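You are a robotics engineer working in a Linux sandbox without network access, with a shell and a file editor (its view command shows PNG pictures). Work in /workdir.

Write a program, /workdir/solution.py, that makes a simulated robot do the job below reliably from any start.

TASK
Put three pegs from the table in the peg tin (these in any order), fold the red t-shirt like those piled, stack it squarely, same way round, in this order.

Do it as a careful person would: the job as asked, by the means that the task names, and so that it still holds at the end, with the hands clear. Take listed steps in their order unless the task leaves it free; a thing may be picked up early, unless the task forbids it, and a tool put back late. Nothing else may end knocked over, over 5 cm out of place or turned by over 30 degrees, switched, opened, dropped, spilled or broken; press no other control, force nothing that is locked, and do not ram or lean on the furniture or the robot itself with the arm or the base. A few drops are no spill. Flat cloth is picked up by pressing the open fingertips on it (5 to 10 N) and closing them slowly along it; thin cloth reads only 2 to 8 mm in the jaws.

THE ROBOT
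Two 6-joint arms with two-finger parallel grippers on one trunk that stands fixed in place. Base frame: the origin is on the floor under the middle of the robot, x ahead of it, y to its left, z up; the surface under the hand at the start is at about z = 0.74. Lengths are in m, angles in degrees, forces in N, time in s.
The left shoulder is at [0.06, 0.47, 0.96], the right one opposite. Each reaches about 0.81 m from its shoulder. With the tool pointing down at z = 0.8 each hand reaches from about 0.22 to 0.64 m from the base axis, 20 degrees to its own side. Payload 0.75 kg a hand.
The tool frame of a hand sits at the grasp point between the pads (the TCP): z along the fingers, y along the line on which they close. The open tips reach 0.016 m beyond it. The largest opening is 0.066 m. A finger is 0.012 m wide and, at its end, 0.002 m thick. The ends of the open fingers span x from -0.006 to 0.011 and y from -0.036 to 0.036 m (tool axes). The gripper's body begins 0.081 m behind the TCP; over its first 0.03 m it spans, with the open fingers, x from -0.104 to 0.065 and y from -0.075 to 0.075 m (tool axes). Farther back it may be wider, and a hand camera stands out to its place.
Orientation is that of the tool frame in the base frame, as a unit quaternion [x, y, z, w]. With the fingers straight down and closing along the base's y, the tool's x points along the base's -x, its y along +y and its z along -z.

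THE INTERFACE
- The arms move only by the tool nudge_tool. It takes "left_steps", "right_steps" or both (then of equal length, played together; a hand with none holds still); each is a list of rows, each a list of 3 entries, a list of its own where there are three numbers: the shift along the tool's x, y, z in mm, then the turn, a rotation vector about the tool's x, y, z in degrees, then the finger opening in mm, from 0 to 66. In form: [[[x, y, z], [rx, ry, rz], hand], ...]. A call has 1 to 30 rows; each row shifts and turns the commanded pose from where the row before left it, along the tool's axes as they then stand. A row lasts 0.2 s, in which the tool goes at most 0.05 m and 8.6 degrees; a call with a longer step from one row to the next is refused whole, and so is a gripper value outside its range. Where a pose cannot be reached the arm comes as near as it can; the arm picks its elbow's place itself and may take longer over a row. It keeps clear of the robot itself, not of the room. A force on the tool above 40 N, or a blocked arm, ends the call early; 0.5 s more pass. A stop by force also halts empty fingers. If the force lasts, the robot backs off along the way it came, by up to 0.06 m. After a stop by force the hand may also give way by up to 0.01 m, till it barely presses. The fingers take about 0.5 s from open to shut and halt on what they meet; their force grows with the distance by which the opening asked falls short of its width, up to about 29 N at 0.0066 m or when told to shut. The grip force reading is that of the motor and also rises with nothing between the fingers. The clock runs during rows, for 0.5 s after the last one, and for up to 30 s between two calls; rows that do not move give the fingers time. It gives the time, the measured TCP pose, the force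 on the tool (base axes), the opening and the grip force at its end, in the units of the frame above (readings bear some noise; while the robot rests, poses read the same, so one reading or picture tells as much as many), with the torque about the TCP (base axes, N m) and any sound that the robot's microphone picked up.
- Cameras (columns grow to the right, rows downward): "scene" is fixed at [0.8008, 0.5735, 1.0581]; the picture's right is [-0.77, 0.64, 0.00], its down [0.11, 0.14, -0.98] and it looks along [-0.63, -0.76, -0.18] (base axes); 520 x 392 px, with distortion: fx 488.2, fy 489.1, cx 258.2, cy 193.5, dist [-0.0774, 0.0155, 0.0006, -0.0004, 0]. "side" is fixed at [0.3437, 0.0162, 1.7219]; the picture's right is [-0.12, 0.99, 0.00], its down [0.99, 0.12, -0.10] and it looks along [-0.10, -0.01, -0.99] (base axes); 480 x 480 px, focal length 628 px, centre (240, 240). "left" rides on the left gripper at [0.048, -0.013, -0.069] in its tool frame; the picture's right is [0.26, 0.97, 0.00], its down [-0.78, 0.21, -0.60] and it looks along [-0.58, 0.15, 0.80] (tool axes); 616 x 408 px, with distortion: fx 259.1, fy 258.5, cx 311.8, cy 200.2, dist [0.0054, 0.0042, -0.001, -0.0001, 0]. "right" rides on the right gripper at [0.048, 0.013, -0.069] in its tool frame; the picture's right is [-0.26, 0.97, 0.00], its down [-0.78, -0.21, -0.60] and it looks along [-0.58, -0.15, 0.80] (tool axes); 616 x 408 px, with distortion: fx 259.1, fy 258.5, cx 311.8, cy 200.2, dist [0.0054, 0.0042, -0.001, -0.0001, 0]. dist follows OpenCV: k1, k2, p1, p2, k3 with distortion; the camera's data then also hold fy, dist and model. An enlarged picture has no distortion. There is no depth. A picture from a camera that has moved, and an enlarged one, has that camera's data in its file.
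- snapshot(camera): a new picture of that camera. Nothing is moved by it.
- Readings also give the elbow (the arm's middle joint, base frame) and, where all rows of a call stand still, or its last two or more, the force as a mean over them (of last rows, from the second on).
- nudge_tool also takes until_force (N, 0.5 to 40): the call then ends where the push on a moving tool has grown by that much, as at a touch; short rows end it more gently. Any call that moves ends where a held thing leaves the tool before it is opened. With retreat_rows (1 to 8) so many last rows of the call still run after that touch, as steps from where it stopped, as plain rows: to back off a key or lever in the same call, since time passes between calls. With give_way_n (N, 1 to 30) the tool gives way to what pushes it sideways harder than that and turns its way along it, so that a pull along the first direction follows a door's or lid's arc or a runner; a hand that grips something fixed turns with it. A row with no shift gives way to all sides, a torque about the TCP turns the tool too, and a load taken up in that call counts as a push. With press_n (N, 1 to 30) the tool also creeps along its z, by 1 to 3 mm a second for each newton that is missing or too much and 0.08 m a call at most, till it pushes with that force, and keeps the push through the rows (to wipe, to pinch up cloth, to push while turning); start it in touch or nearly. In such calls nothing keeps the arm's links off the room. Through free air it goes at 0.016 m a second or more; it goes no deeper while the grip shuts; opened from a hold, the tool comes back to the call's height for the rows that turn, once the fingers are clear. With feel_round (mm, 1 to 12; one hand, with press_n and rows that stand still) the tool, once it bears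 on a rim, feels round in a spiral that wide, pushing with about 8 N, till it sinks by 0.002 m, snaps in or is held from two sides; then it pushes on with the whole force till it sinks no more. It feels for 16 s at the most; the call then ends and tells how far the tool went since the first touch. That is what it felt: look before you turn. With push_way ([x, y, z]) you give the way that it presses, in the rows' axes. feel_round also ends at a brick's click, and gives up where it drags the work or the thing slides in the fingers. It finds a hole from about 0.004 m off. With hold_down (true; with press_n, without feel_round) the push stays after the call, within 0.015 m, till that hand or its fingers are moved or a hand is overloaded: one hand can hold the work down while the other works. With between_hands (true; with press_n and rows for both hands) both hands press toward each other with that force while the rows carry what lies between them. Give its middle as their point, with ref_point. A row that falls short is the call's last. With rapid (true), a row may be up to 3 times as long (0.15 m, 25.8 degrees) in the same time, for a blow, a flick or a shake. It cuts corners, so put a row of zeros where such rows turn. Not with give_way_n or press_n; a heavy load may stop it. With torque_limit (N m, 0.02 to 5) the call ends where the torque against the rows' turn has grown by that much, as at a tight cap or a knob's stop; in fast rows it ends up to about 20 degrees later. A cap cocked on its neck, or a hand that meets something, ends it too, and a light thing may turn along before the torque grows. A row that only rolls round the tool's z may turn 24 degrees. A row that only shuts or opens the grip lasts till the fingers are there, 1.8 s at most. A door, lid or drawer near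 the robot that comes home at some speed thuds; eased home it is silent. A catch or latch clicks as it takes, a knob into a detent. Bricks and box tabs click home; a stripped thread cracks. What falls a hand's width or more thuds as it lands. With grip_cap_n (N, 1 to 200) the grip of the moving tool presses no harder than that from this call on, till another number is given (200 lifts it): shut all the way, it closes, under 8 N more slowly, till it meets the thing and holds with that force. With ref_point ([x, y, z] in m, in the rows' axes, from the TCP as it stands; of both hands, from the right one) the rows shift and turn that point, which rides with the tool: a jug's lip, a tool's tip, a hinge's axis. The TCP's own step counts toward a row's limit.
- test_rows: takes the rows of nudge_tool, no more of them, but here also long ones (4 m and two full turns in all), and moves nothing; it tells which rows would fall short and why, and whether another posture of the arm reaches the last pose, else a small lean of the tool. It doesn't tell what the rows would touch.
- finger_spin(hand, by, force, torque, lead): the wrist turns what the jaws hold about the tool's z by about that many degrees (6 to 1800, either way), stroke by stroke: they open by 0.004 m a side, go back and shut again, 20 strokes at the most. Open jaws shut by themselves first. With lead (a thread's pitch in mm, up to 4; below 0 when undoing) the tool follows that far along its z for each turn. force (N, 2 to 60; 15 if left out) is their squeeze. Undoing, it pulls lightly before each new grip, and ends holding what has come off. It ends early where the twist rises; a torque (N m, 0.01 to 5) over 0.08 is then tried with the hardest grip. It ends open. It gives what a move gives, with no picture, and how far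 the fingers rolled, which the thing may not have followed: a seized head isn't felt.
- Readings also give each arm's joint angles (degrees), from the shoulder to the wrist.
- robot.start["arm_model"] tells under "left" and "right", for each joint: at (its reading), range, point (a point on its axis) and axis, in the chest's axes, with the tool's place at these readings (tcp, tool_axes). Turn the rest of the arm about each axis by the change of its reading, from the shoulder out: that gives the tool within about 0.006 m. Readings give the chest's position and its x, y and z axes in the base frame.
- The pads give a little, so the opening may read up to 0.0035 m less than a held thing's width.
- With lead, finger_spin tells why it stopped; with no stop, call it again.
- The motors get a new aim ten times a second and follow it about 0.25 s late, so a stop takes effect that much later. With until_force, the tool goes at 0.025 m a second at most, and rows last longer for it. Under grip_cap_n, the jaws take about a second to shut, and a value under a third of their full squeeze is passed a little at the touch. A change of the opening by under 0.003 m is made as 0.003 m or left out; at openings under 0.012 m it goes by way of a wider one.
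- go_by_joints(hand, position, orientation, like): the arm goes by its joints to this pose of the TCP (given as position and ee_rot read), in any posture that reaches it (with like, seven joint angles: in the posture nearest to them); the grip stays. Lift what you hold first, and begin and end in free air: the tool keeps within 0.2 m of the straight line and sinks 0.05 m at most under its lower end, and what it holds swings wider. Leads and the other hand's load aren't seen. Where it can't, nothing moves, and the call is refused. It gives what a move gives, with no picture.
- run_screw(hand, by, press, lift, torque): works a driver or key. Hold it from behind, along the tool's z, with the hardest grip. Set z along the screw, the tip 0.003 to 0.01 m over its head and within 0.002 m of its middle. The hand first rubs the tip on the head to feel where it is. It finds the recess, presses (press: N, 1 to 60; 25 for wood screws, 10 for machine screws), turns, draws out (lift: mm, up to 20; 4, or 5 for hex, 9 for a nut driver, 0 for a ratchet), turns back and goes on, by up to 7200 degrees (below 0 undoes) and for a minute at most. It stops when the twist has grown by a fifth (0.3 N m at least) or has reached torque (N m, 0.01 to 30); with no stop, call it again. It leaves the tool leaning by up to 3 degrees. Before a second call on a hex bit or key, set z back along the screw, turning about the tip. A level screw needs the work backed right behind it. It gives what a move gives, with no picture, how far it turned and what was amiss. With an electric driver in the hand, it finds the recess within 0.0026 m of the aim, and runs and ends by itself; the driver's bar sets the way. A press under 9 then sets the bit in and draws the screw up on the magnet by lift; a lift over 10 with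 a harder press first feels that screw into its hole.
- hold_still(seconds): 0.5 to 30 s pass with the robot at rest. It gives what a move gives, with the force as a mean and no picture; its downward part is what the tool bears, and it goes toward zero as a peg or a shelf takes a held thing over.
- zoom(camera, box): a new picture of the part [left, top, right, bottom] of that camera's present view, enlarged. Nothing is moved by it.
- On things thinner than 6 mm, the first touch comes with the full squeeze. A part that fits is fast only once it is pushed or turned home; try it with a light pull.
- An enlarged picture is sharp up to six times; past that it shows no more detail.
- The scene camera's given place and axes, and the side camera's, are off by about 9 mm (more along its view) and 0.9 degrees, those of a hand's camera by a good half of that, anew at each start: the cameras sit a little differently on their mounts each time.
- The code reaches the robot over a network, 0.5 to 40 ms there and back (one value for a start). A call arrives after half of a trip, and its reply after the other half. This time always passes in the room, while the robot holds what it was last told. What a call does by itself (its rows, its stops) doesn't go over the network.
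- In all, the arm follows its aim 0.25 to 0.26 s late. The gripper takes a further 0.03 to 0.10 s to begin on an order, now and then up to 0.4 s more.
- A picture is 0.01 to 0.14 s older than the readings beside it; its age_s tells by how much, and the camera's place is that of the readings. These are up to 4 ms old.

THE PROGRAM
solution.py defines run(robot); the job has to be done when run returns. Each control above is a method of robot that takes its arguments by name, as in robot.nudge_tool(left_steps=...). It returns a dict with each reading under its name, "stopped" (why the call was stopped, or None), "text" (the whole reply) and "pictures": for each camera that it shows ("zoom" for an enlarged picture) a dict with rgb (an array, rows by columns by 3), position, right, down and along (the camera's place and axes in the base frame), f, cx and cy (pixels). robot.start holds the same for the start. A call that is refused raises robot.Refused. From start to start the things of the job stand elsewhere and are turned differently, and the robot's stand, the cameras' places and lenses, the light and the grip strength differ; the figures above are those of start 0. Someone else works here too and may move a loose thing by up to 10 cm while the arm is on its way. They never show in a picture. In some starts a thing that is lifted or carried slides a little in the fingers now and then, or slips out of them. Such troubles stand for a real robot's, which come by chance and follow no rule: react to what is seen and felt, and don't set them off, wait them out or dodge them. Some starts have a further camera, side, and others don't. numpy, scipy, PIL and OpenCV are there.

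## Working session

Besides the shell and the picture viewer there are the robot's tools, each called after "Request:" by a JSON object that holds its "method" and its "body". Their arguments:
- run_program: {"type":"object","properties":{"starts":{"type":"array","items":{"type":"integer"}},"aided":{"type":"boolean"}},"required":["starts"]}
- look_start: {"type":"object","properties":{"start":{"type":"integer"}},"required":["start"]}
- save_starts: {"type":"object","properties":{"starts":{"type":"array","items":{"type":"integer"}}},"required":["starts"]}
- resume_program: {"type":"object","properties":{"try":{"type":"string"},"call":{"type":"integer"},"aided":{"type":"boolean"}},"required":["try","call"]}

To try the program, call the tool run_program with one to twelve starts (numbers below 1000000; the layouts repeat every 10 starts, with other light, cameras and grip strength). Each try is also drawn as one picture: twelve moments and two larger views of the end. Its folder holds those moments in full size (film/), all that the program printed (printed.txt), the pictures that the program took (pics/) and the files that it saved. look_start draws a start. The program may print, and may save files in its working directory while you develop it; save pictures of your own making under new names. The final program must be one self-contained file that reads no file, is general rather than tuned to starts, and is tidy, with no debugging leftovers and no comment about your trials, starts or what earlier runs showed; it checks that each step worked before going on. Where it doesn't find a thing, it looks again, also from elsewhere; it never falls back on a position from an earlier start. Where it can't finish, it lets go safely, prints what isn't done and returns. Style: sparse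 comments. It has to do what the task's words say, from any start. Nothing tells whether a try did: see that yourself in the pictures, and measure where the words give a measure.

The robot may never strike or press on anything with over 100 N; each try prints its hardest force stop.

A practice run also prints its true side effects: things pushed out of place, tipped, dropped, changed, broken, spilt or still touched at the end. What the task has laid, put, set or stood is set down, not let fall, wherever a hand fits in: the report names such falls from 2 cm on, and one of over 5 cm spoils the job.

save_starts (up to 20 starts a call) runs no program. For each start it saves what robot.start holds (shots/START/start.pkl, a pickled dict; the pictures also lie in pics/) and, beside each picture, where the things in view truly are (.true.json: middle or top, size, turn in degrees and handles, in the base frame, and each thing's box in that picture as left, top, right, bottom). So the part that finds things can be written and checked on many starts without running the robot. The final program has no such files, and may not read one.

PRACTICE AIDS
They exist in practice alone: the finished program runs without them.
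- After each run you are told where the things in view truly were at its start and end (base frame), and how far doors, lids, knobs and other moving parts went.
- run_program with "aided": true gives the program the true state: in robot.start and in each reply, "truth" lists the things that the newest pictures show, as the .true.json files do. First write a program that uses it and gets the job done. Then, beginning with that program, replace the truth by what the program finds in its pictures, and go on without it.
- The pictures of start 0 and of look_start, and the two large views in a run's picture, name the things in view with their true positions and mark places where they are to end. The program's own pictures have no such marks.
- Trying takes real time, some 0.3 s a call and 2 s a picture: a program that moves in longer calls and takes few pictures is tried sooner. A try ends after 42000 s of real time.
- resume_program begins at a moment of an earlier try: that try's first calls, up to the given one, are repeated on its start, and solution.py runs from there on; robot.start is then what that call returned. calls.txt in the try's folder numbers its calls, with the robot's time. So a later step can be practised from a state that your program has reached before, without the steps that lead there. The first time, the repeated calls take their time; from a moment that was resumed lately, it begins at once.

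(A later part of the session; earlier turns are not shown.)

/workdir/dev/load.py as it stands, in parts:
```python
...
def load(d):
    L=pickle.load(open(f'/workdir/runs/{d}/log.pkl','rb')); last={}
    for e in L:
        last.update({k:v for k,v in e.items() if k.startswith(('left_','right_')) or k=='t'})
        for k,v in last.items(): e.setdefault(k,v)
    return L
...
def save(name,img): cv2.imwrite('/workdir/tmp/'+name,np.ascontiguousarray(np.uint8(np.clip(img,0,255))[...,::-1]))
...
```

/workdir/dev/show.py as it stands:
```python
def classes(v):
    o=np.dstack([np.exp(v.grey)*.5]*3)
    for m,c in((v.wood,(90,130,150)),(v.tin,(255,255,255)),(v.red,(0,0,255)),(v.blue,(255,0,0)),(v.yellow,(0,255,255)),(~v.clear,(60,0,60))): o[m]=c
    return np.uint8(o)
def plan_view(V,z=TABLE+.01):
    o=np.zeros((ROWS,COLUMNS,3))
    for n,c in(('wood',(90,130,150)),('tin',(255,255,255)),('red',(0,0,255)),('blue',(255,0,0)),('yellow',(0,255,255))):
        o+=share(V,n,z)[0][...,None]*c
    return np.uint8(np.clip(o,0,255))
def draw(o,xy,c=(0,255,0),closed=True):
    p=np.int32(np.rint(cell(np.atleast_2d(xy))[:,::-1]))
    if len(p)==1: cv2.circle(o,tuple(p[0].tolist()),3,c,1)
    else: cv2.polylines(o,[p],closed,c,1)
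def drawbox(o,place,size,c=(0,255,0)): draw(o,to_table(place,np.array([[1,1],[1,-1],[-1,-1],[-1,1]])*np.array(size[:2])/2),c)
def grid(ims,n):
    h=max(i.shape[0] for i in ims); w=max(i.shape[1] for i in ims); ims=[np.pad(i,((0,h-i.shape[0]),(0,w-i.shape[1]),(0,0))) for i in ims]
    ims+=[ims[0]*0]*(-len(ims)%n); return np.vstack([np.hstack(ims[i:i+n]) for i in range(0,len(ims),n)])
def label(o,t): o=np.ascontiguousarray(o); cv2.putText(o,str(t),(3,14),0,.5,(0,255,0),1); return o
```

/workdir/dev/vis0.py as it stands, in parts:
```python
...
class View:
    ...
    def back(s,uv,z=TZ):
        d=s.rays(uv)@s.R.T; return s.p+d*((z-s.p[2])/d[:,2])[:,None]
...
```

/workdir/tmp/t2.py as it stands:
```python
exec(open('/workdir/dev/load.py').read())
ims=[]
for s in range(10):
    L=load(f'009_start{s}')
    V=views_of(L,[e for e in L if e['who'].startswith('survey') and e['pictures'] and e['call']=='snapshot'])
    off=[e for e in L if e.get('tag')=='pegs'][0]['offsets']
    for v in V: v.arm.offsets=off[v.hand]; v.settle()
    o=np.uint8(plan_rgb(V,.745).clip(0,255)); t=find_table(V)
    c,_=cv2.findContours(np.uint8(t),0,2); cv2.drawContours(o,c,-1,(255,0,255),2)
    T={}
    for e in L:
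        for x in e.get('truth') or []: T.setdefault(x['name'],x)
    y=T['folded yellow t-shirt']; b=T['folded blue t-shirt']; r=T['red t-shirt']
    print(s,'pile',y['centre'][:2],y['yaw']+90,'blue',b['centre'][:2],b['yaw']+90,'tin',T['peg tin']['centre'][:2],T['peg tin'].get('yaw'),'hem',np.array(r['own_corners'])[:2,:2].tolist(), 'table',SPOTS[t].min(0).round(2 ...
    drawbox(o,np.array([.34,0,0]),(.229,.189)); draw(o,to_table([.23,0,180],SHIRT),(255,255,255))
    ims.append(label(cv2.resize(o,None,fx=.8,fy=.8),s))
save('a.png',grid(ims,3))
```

View /workdir/tmp/a.png

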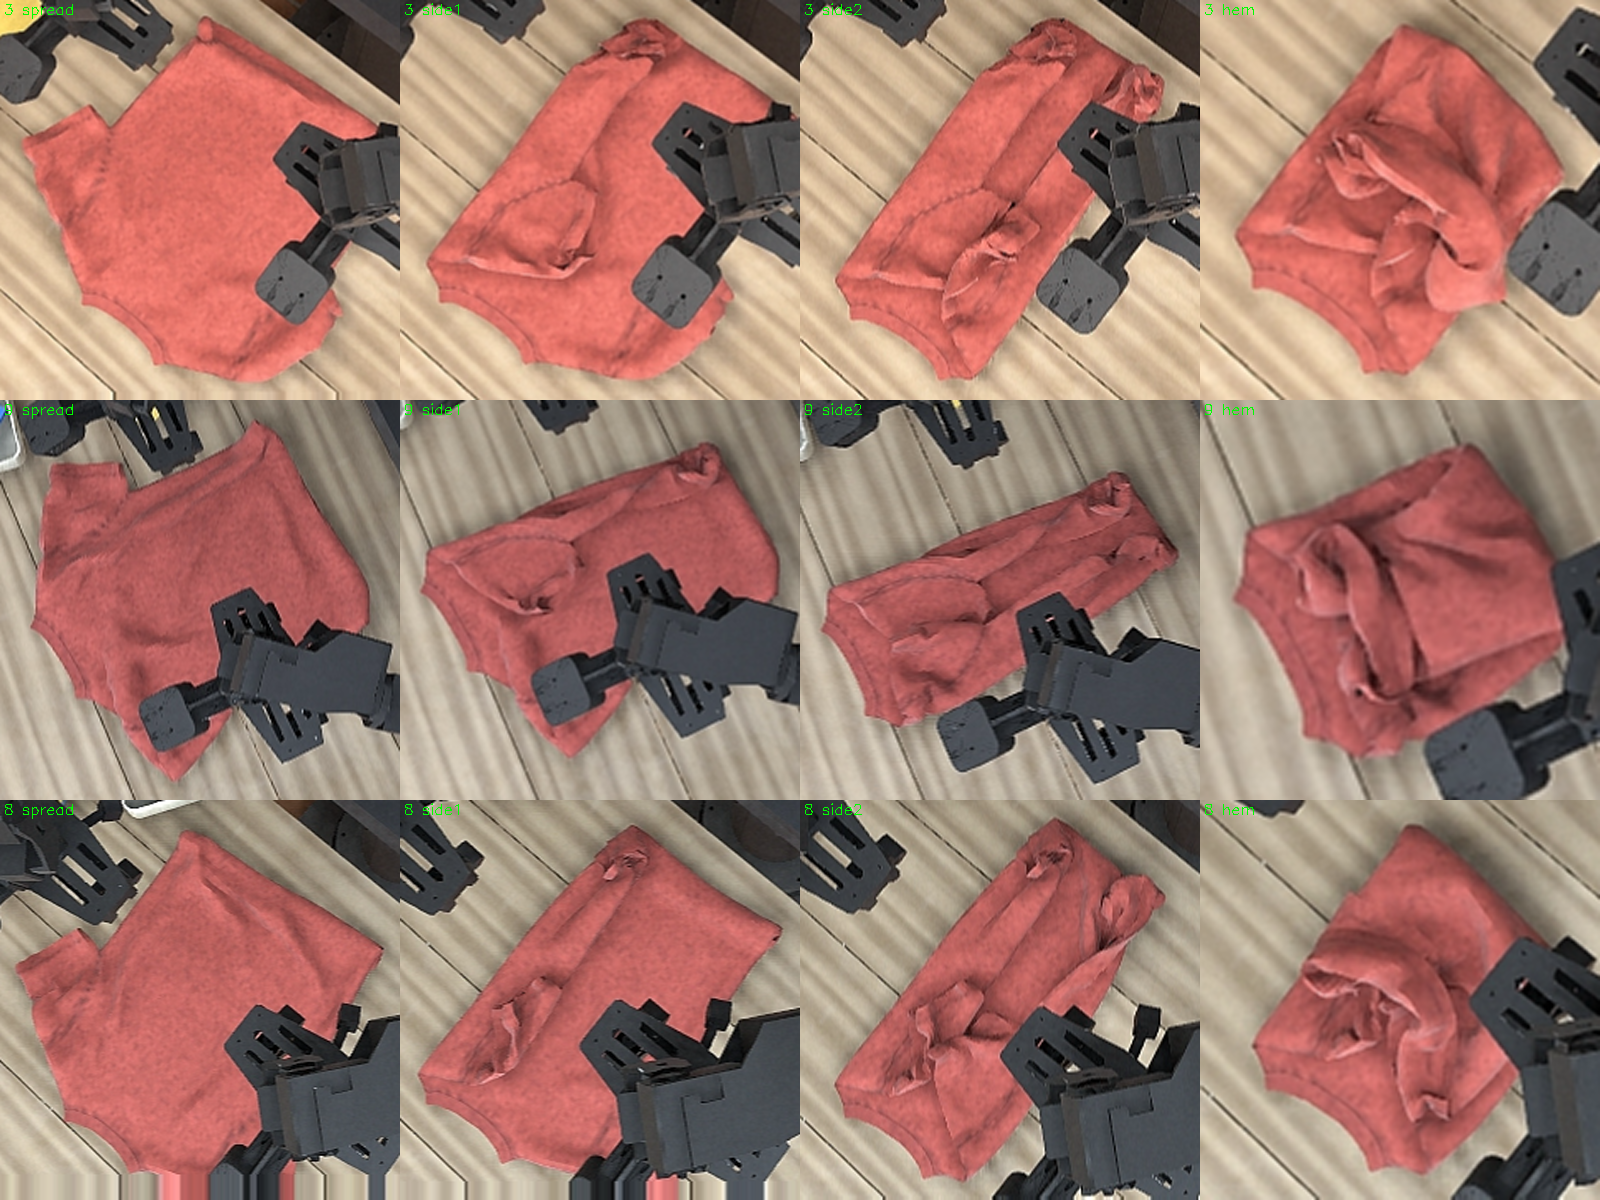

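```bash
cd /workdir; sed -i "s/e\['who'\].startswith('survey') and/'survey' in e['who'] and e['n']<25 and/" tmp/t2.py; python - <<'E'
exec(open('/workdir/dev/load.py').read())
L=load('009_start0'); print([(e['n'],e['who'],e['call']) for e in L[:8]])
ims=[]
for s in (0,3,5,6,7,8):
    im=cv2.imread(f'shots/{s}/pics/000_scene.png')
    if im is None: print(glob.glob(f'shots/{s}/*')[:5]); break
    ims.append(im[...,::-1])
if ims: save('a.png',grid(ims,3))
E
```

```text
[(0, 'note<__init__', 'start'), (1, 'note<experiment', 'nudge_tool'), (2, 'note<survey', 'nudge_tool'), (3, 'note<survey', 'snapshot'), (4, 'note<survey', 'snapshot'), (5, 'note<survey', 'nudge_tool'), (6, 'note<survey', 'snapshot'), (7, 'note<survey', 'snapshot')]
```

```bash
cd /workdir; cp tmp/a.png tmp/b.png; python tmp/t2.py
```

```text
Traceback (most recent call last):
  File "/workdir/tmp/t2.py", line 14, in <module>
    print(s,'pile',y['centre'][:2],y['yaw']+90,'blue',b['centre'][:2],b['yaw']+90,'tin',T['peg tin']['centre'][:2],T['peg tin'].get('yaw'),'hem',np.array(r['own_corners'])[:2,:2].tolist(), 'table',SPOTS[t].min(0).round(2),SPOTS[t].max(0).round(2))
                                                                                        ~~~~~~~~~~~~^^^^^^^^^^
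KeyError: 'centre'
```

View /workdir/tmp/b.png

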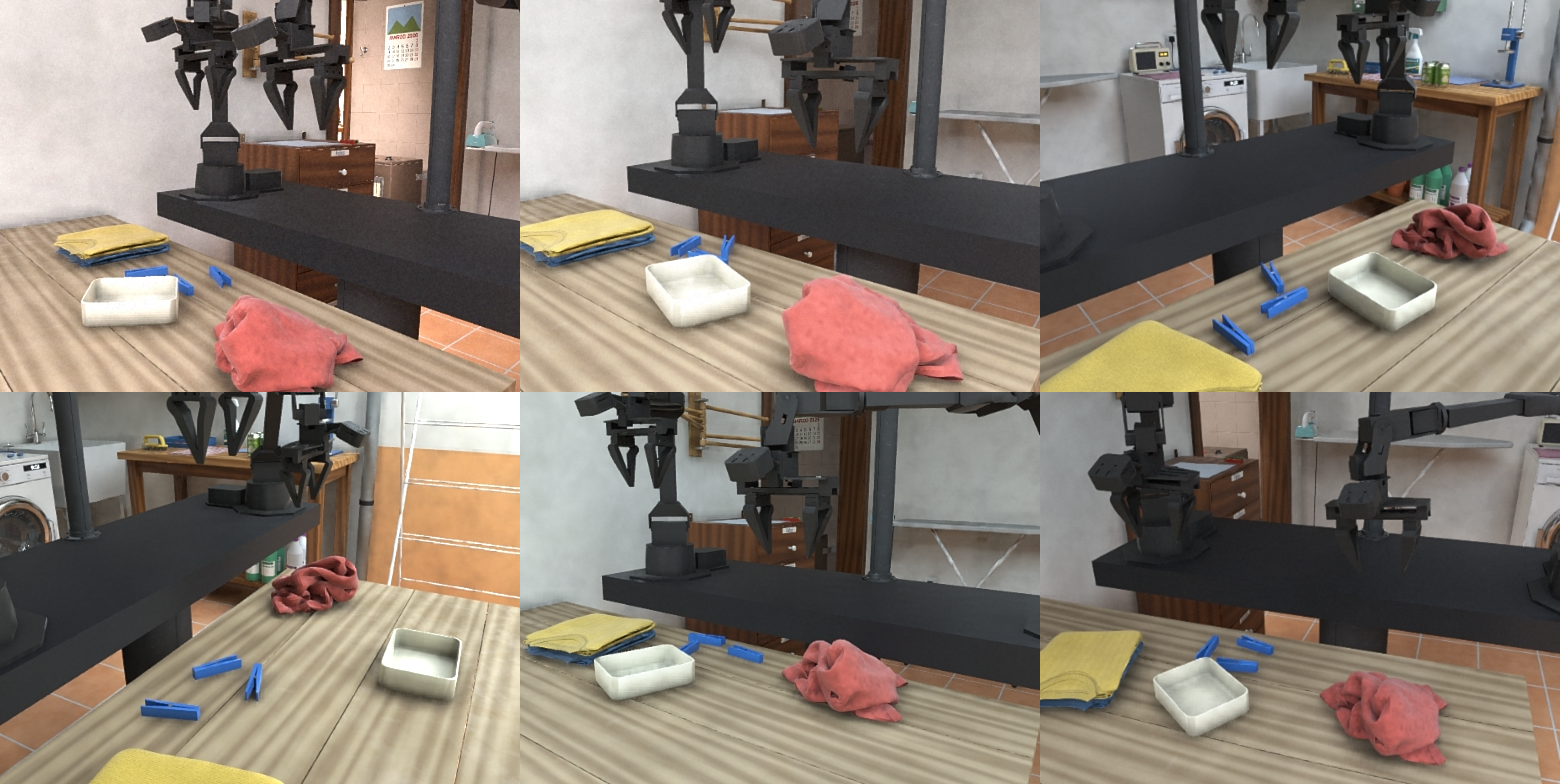

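View /workdir/tmp/a.png

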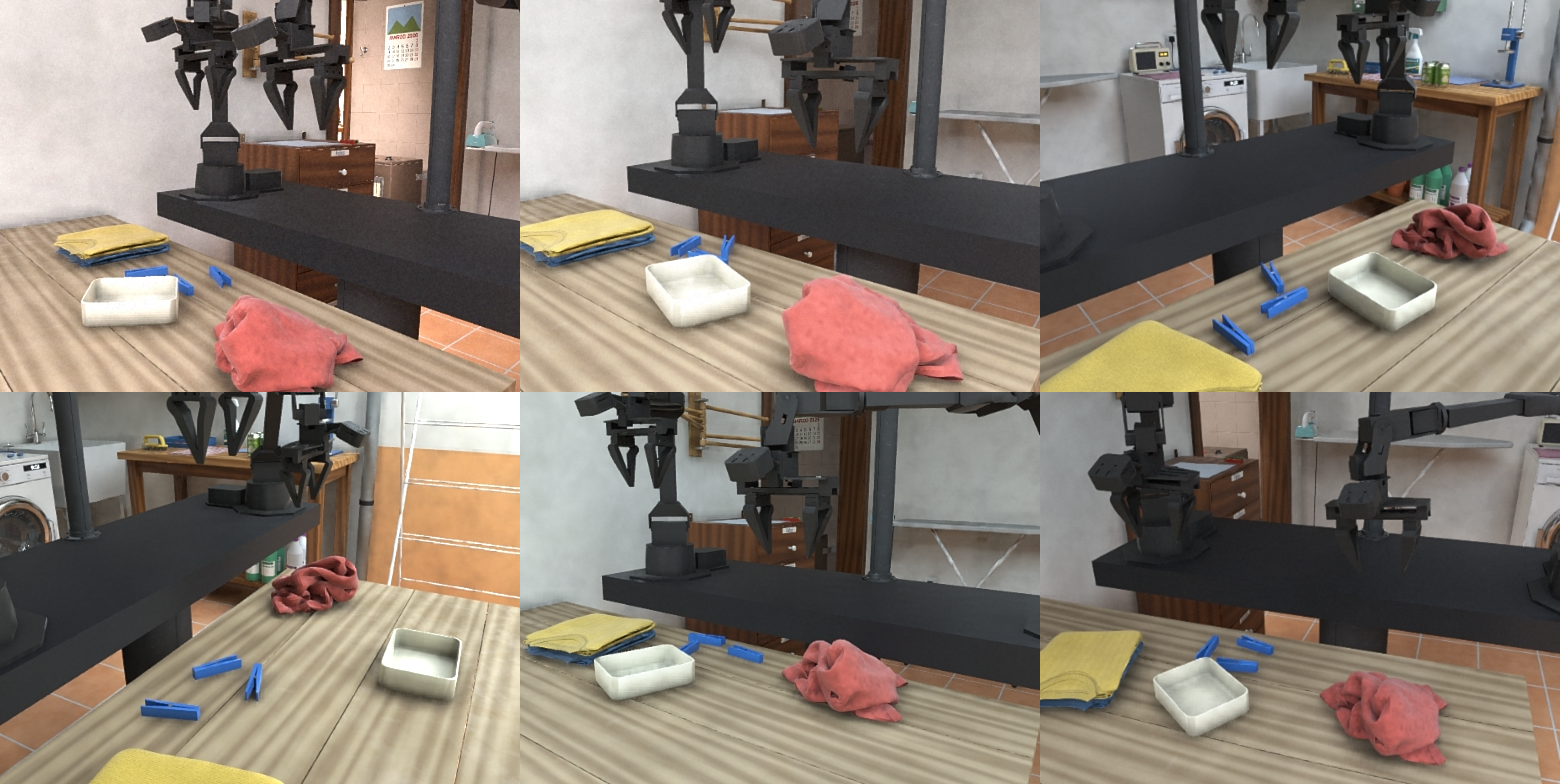

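```bash
cd /workdir; sed -i "s/T\['peg tin'\]\['centre'\]\[:2\],T\['peg tin'\].get('yaw')/list(T['peg tin'].values())[1][:2]/" tmp/t2.py; python tmp/t2.py
```

```text
0 pile [0.38, -0.444] 1.0 blue [0.38, -0.453] -2.0 tin [0.486, -0.113] hem [[0.406, 0.057], [0.33, 0.216]] table [ 0.18 -0.8 ] [0.92 0.44]
1 pile [0.427, -0.459] -5.0 blue [0.425, -0.472] -7.0 tin [0.693, -0.176] hem [[0.3, 0.064], [0.337, 0.237]] table [ 0.17 -0.8 ] [0.92 0.33]
2 pile [0.374, -0.487] 27.0 blue [0.377, -0.499] 24.0 tin [0.666, -0.174] hem [[0.326, 0.058], [0.329, 0.235]] table [ 0.17 -0.8 ] [0.92 0.32]
3 pile [0.42, -0.393] -5.0 blue [0.418, -0.406] -8.0 tin [0.441, -0.056] hem [[0.35, 0.134], [0.398, 0.304]] table [ 0.17 -0.8 ] [0.92 0.42]
4 pile [0.49, -0.375] -13.0 blue [0.486, -0.385] -16.0 tin [0.724, -0.215] hem [[0.434, 0.064], [0.344, 0.216]] table [ 0.17 -0.8 ] [0.92 0.36]
5 pile [0.403, -0.425] 13.0 blue [0.405, -0.428] 11.0 tin [0.433, -0.059] hem [[0.339, 0.125], [0.373, 0.299]] table [ 0.17 -0.8 ] [0.92 0.36]
6 pile [0.462, -0.544] 9.0 blue [0.464, -0.546] 6.0 tin [0.614, -0.096] hem [[0.311, 0.018], [0.274, 0.191]] table [ 0.17 -0.8 ] [0.92 0.27]
7 pile [0.37, -0.381] 11.0 blue [0.372, -0.383] 8.0 tin [0.431, -0.156] hem [[0.264, 0.049], [0.198, 0.213]] table [ 0.17 -0.79] [0.92 0.41]
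8 pile [0.466, -0.4] 18.0 blue [0.468, -0.405] 16.0 tin [0.469, -0.159] hem [[0.382, 0.057], [0.353, 0.231]] table [ 0.17 -0.8 ] [0.92 0.36]
9 pile [0.383, -0.341] 16.0 blue [0.385, -0.344] 14.0 tin [0.663, -0.11] hem [[0.323, 0.15], [0.247, 0.31]] table [ 0.17 -0.78] [0.92 0.42]
```

View /workdir/tmp/a.png

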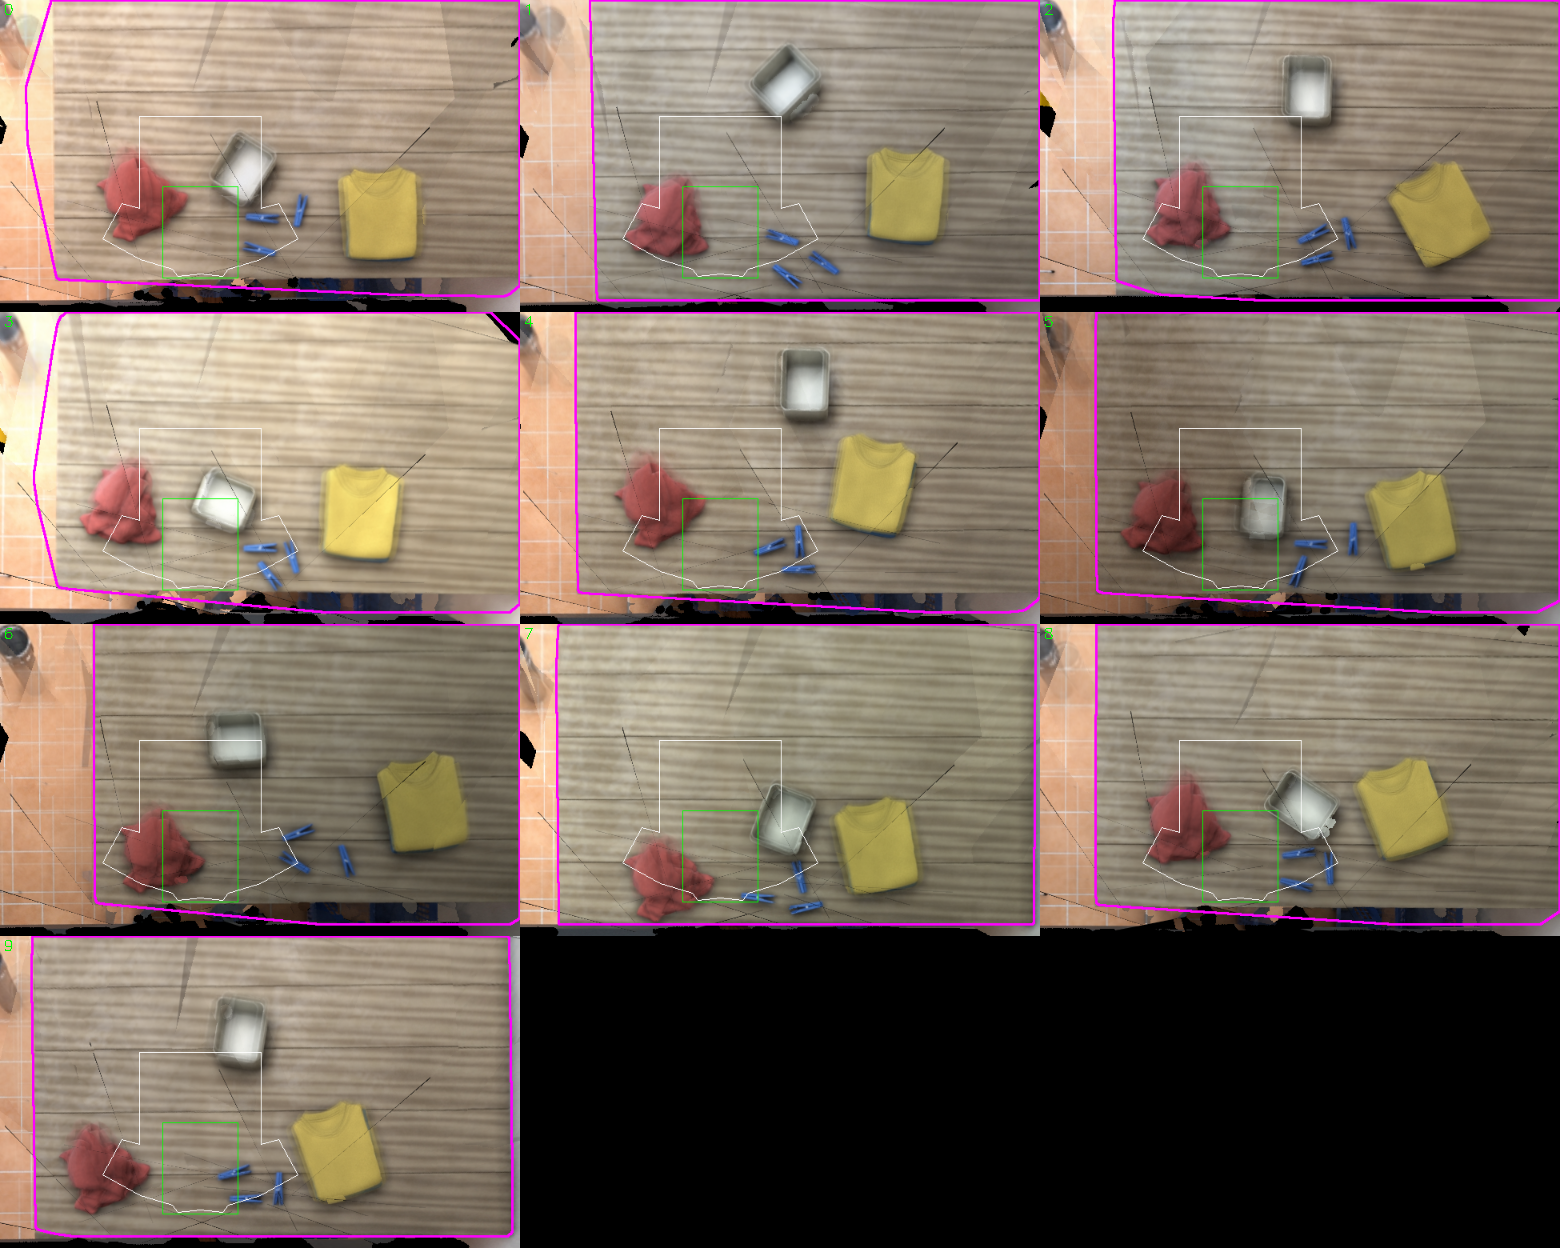

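```bash
cd /workdir
cat dev/fake.py; grep -h "PACKET\|^HEM" runs/009_start*/log.txt; python - <<'E'
import pickle,numpy as np
s=pickle.load(open('shots/0/start.pkl','rb')); m=s['arm_model']['left']; print({k:np.round(v,3).tolist() for k,v in m.items() if k in('at','range')})
E
```

```text
# dry run of solution.py against a kinematic stub with drawn pictures (catches typos and reach problems)
import json,os,importlib.util,time
exec(open('/workdir/dev/load.py').read())
def tips(p,R): return p+R@TIP
class Fake:
    class Refused(Exception): pass
    def __init__(s,k,slip=()):
        s.start=pickle.load(open(f'/workdir/shots/{k}/start.pkl','rb')); s.slip=slip; s.takes=0
        T={(t['name'],tuple(t['centre'])):t for f in sorted(glob.glob(f'/workdir/shots/{k}/pics/*.true.json')) for t in json.load(open(f))['things'] if 'centre' in t}
        get=lambda n:[np.r_[t['centre'][:2],t.get('yaw',0)] for t in T.values() if t['name']==n]
        s.pegs=get('peg'); s.tin=get('peg tin')[0]; s.pile=get('folded yellow t-shirt')[0]+[0,0,90]
        t=[t for t in T.values() if t['name']=='red t-shirt'][0]; oc=np.array(t['own_corners'])[:,:2]; c=np.array(t['centre'][:2])
        s.cloth=SPOTS[filled(cv2.convexHull(np.float32([oc[1],oc[0]+.35*(oc[0]-c),c+.09*unit(2*c-oc[0]-oc[1]),oc[2]]))[:,0])]; s.cz=TABLE+.004
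        s.o=dict(s.start); s.arm={h:Arm(h,s.start) for h in HANDS}; s.held={}; s.g={h:66 for h in HANDS}
        s.P={h:(np.array(s.o[h+'_position']),Rotation.from_quat(s.o[h+'_ee_rot']).as_matrix()) for h in HANDS}
        s.mount={}
        for h in HANDS:
            p=s.start['pictures'][h]; t,R=s.P[h]; s.mount[h]=(R.T@(p['position']-t),R.T@np.array([p['right'],p['down'],p['along']]).T)
        rng=np.random.default_rng(k); s.wood=np.exp(blur(rng.normal(size=(ROWS,COLUMNS)),2)*.6)[...,None]*[170,158,137.]
        s.wood[(SPOTS[...,0]<.18)|(SPOTS[...,1]>.34)]=(60,60,60)
        s.pics=dict(s.start['pictures']); s.start['pictures']=dict(s.pics,**{h:s.snapshot(h)['pictures'][h] for h in HANDS})
    def snapshot(s,camera):
        if camera not in HANDS: return {'pictures':{camera:s.pics[camera]},'text':'','stopped':None}
        t,R=s.P[camera]; p=dict(s.pics[camera]); C=t+R@s.mount[camera][0]; A=R@s.mount[camera][1]
        K=np.array([[p['f'],0,p['cx']],[0,p['fy'],p['cy']],[0,0,1]]); im=np.full((408,616,3),60,np.float32)
        def put(col,mask,z):
            H=np.array([[0,-CELL,CORNER[0]],[-CELL,0,CORNER[1]],[0,0,z]]); H[:,2]-=C
            mask=mask&(SPOTS@A[:2,2]>C@A[:,2]-z*A[2,2]+.02)
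            m=cv2.warpPerspective(np.float32(mask),K@A.T@H,(616,408))[...,None]
            if np.ndim(col)==3: col=cv2.warpPerspective(np.float32(col),K@A.T@H,(616,408))
            im[:]=im*(1-m)+m*col
        box=lambda p,l,w,r=0: box_depth(to_thing(p,SPOTS),l,w,r)
        put(s.wood,np.ones((ROWS,COLUMNS),bool),TABLE); d=box(s.tin,.138,.108,.012)
        put((170,175,175),d>0,TABLE+.004)
        for z in(.008,.016): put((40,90,200),np.any([box(q,.08,.017)>0 for q in s.pegs],0),TABLE+z)
        for z in(.01,.02,.03): put((170,175,175),(d>0)&(d<.008),TABLE+z)
        put((230,235,235),(d>0)&(d<.004),TABLE+.04)
        m=box(s.pile,.229,.189)>0; put((40,90,200),m,TABLE+.012)
        put((200,180,80),m,TABLE+.034); put((160,144,64),m&(abs(norm(SPOTS-to_table(s.pile,[.12,0]))-.05)<.002),TABLE+.04)
        m=np.zeros((ROWS,COLUMNS),bool); i=np.clip(np.rint(cell(s.cloth)).astype(int),0,[ROWS-1,COLUMNS-1]); m[i[:,0],i[:,1]]=1
        put((190,80,80),grow(grow(m,2),-2),s.cz)
        real=s.pics[camera]['rgb']; f=largest(grow(real.mean(2)<70,-4)&(np.arange(616)<300))|largest(grow(real.mean(2)<70,-4)&(np.arange(616)>320)); f[:110]=0; im[f]=30
        p.update(rgb=np.uint8(im.clip(0,255)),position=C.tolist(),right=A[:,0].tolist(),down=A[:,1].tolist(),along=A[:,2].tolist(),dist=[0.]*5)
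        return {'pictures':{camera:p},'text':'','stopped':None}
    def bad(s,h,p,R):
        a=s.arm[h]; return not a.reaches(a.true_pose(p,R),-.002) or (tips(p,R)[2]<.8 and (p-.081*R[:,2])[0]<.225)
    def test_rows(s,**k):
        for h in HANDS:
            p,R=s.P[h]
            for d,r,g in k.get(h+'_steps',[]):
                p=p+R@d/1000; R=R@spin(np.radians(r))
                if s.bad(h,p,R): return {'text':'would fall short'}
        return {'text':'every row is in reach'}
    def hold_still(s,seconds): return s.o
    def nudge_tool(s,**k):
        hs=[h for h in HANDS if h+'_steps' in k]; n=len(k[hs[0]+'_steps']); assert 0<n<=30; text=''; m=3 if k.get('rapid') else 1
        for i in range(n):
            for h in hs:
                d,r,g=k[h+'_steps'][i]; p,R=s.P[h]
                assert norm(d)<=50*m and norm(r)<=8.6*m and 0<=g<=66,(d,r,g)
                p=p+R@d/1000; R=R@spin(np.radians(r))
                if s.bad(h,p,R): text='out of reach'; print('  REACH',h,s.arm[h].true_pose(p,R).round(3)); continue
                s.P[h]=p,R; t=tips(p,R); yaw=s.arm[h].true_pose(p,R)[3]; H=s.held.get(h)
                if g==0 and s.g[h]>0:
                    for j,q in enumerate(s.pegs):
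                        if norm(q[:2]-t[:2])<.015 and t[2]<TABLE+.02: s.held[h]=dict(kind='peg',j=j,yaw=yaw-q[2],w=.0147)
                    if h not in s.held and abs(box_depth(to_thing(s.tin,t[:2]),.138,.108))<.012 and t[2]<TABLE+.04: s.held[h]=dict(kind='tin',off=s.tin[:2]-t[:2],w=.002)
                    if h not in s.held and norm(s.cloth-t[:2]).min()<.015 and t[2]<s.cz+.02:
                        s.takes+=1
                        if s.takes not in s.slip: s.held[h]=dict(kind='cloth',at=t[:2],top=0,w=.003,yaw=yaw)
                elif H and g>0:
                    del s.held[h]
                    if H['kind']=='peg': s.pegs[H['j']]=np.r_[t[:2],yaw-H['yaw']]
                    if H['kind']=='tin': s.tin[:2]=t[:2]+H['off']
                    if H['kind']=='cloth':
                        mv=t[:2]-H['at']
                        if H['top']>1.11:
                            if h=='left': s.cloth=SPOTS[filled(to_table([t[0]+.388,t[1]-.147,-2],SHIRT))]
                        elif H['top']>1.0:
                            q=to_thing([*H['at'],H['yaw']-90],s.cloth)*[1,-1]; s.cloth=to_table([*t[:2],yaw+90],q); s.cz=TABLE+.055
                        elif norm(mv)>.02:
                            e=(s.cloth-(t[:2]+H['at'])/2)@unit(mv); f=(e<0)&(norm(s.cloth-H['at'])<.24); s.cloth[f]-=2*e[f,None]*unit(mv)
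                elif H and H['kind']=='cloth': H['top']=max(H['top'],t[2])
                s.g[h]=g
            if text: break
        o=dict(s.o,text=text,stopped=None,t=round(s.o['t']+.5+.2*n,1),pictures={})
        for h in HANDS:
            p,R=s.P[h]; o[h+'_position']=(p+[0,0,max(TABLE-tips(p,R)[2],0)]).tolist(); o[h+'_ee_rot']=Rotation.from_matrix(R).as_quat().tolist()
            o[h+'_gripper_width']=max(s.g[h]/1000,s.held.get(h,{}).get('w',0))
        s.o=o; return o
for k in sys.argv[1].split(','):
    os.system(f'rm -rf /workdir/runs/fake{k}; mkdir /workdir/runs/fake{k}'); os.chdir(f'/workdir/runs/fake{k}')
    sp=importlib.util.spec_from_file_location('s','/workdir/solution.py'); m=importlib.util.module_from_spec(sp); sp.loader.exec_module(m)
    r=Fake(int(k),[int(x) for x in sys.argv[2:]]); t0=time.time(); m.run(r)
    q=to_thing(r.pile,r.cloth); print(k,'sim',r.o['t'],'real',round(time.time()-t0),'cloth',q.min(0).round(3),q.max(0).round(3),'pegs in',sum(box_depth(to_thing(r.tin,p[:2]),.13,.1)>0 for p in r.pegs))
HEM -0.012 0.102 -0.419 -0.017
PACKET 0.246 0.248 -0.002
HEM -0.018 0.112 -0.376 0.003
PACKET 0.236 0.23 -0.011
HEM -0.029 0.09 -0.381 -0.005
PACKET 0.236 0.239 -0.005
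HEM 0.017 0.082 -0.377 0.007
PACKET 0.226 0.223 -0.002
HEM 0.003 0.084 -0.39 -0.003
PACKET 0.227 0.197 0.005
HEM 0.005 0.076 -0.403 -0.003
PACKET 0.212 0.184 -0.002
HEM 0.003 0.091 -0.397 -0.002
PACKET 0.239 0.226 0.01
HEM -0.006 0.083 -0.396 0.002
PACKET 0.223 0.196 0.003
HEM 0.006 0.068 -0.399 0.002
PACKET 0.207 0.192 0.004
{'at': [61.73, 24.96, 0.0, 58.07, 0.11, 98.37, 61.36], 'range': [[-175.0, 175.0], [-104.0, 70.0], [0.0, 0.0], [2.0, 178.0], [-175.0, 175.0], [-105.0, 126.0], [-175.0, 175.0]]}
```

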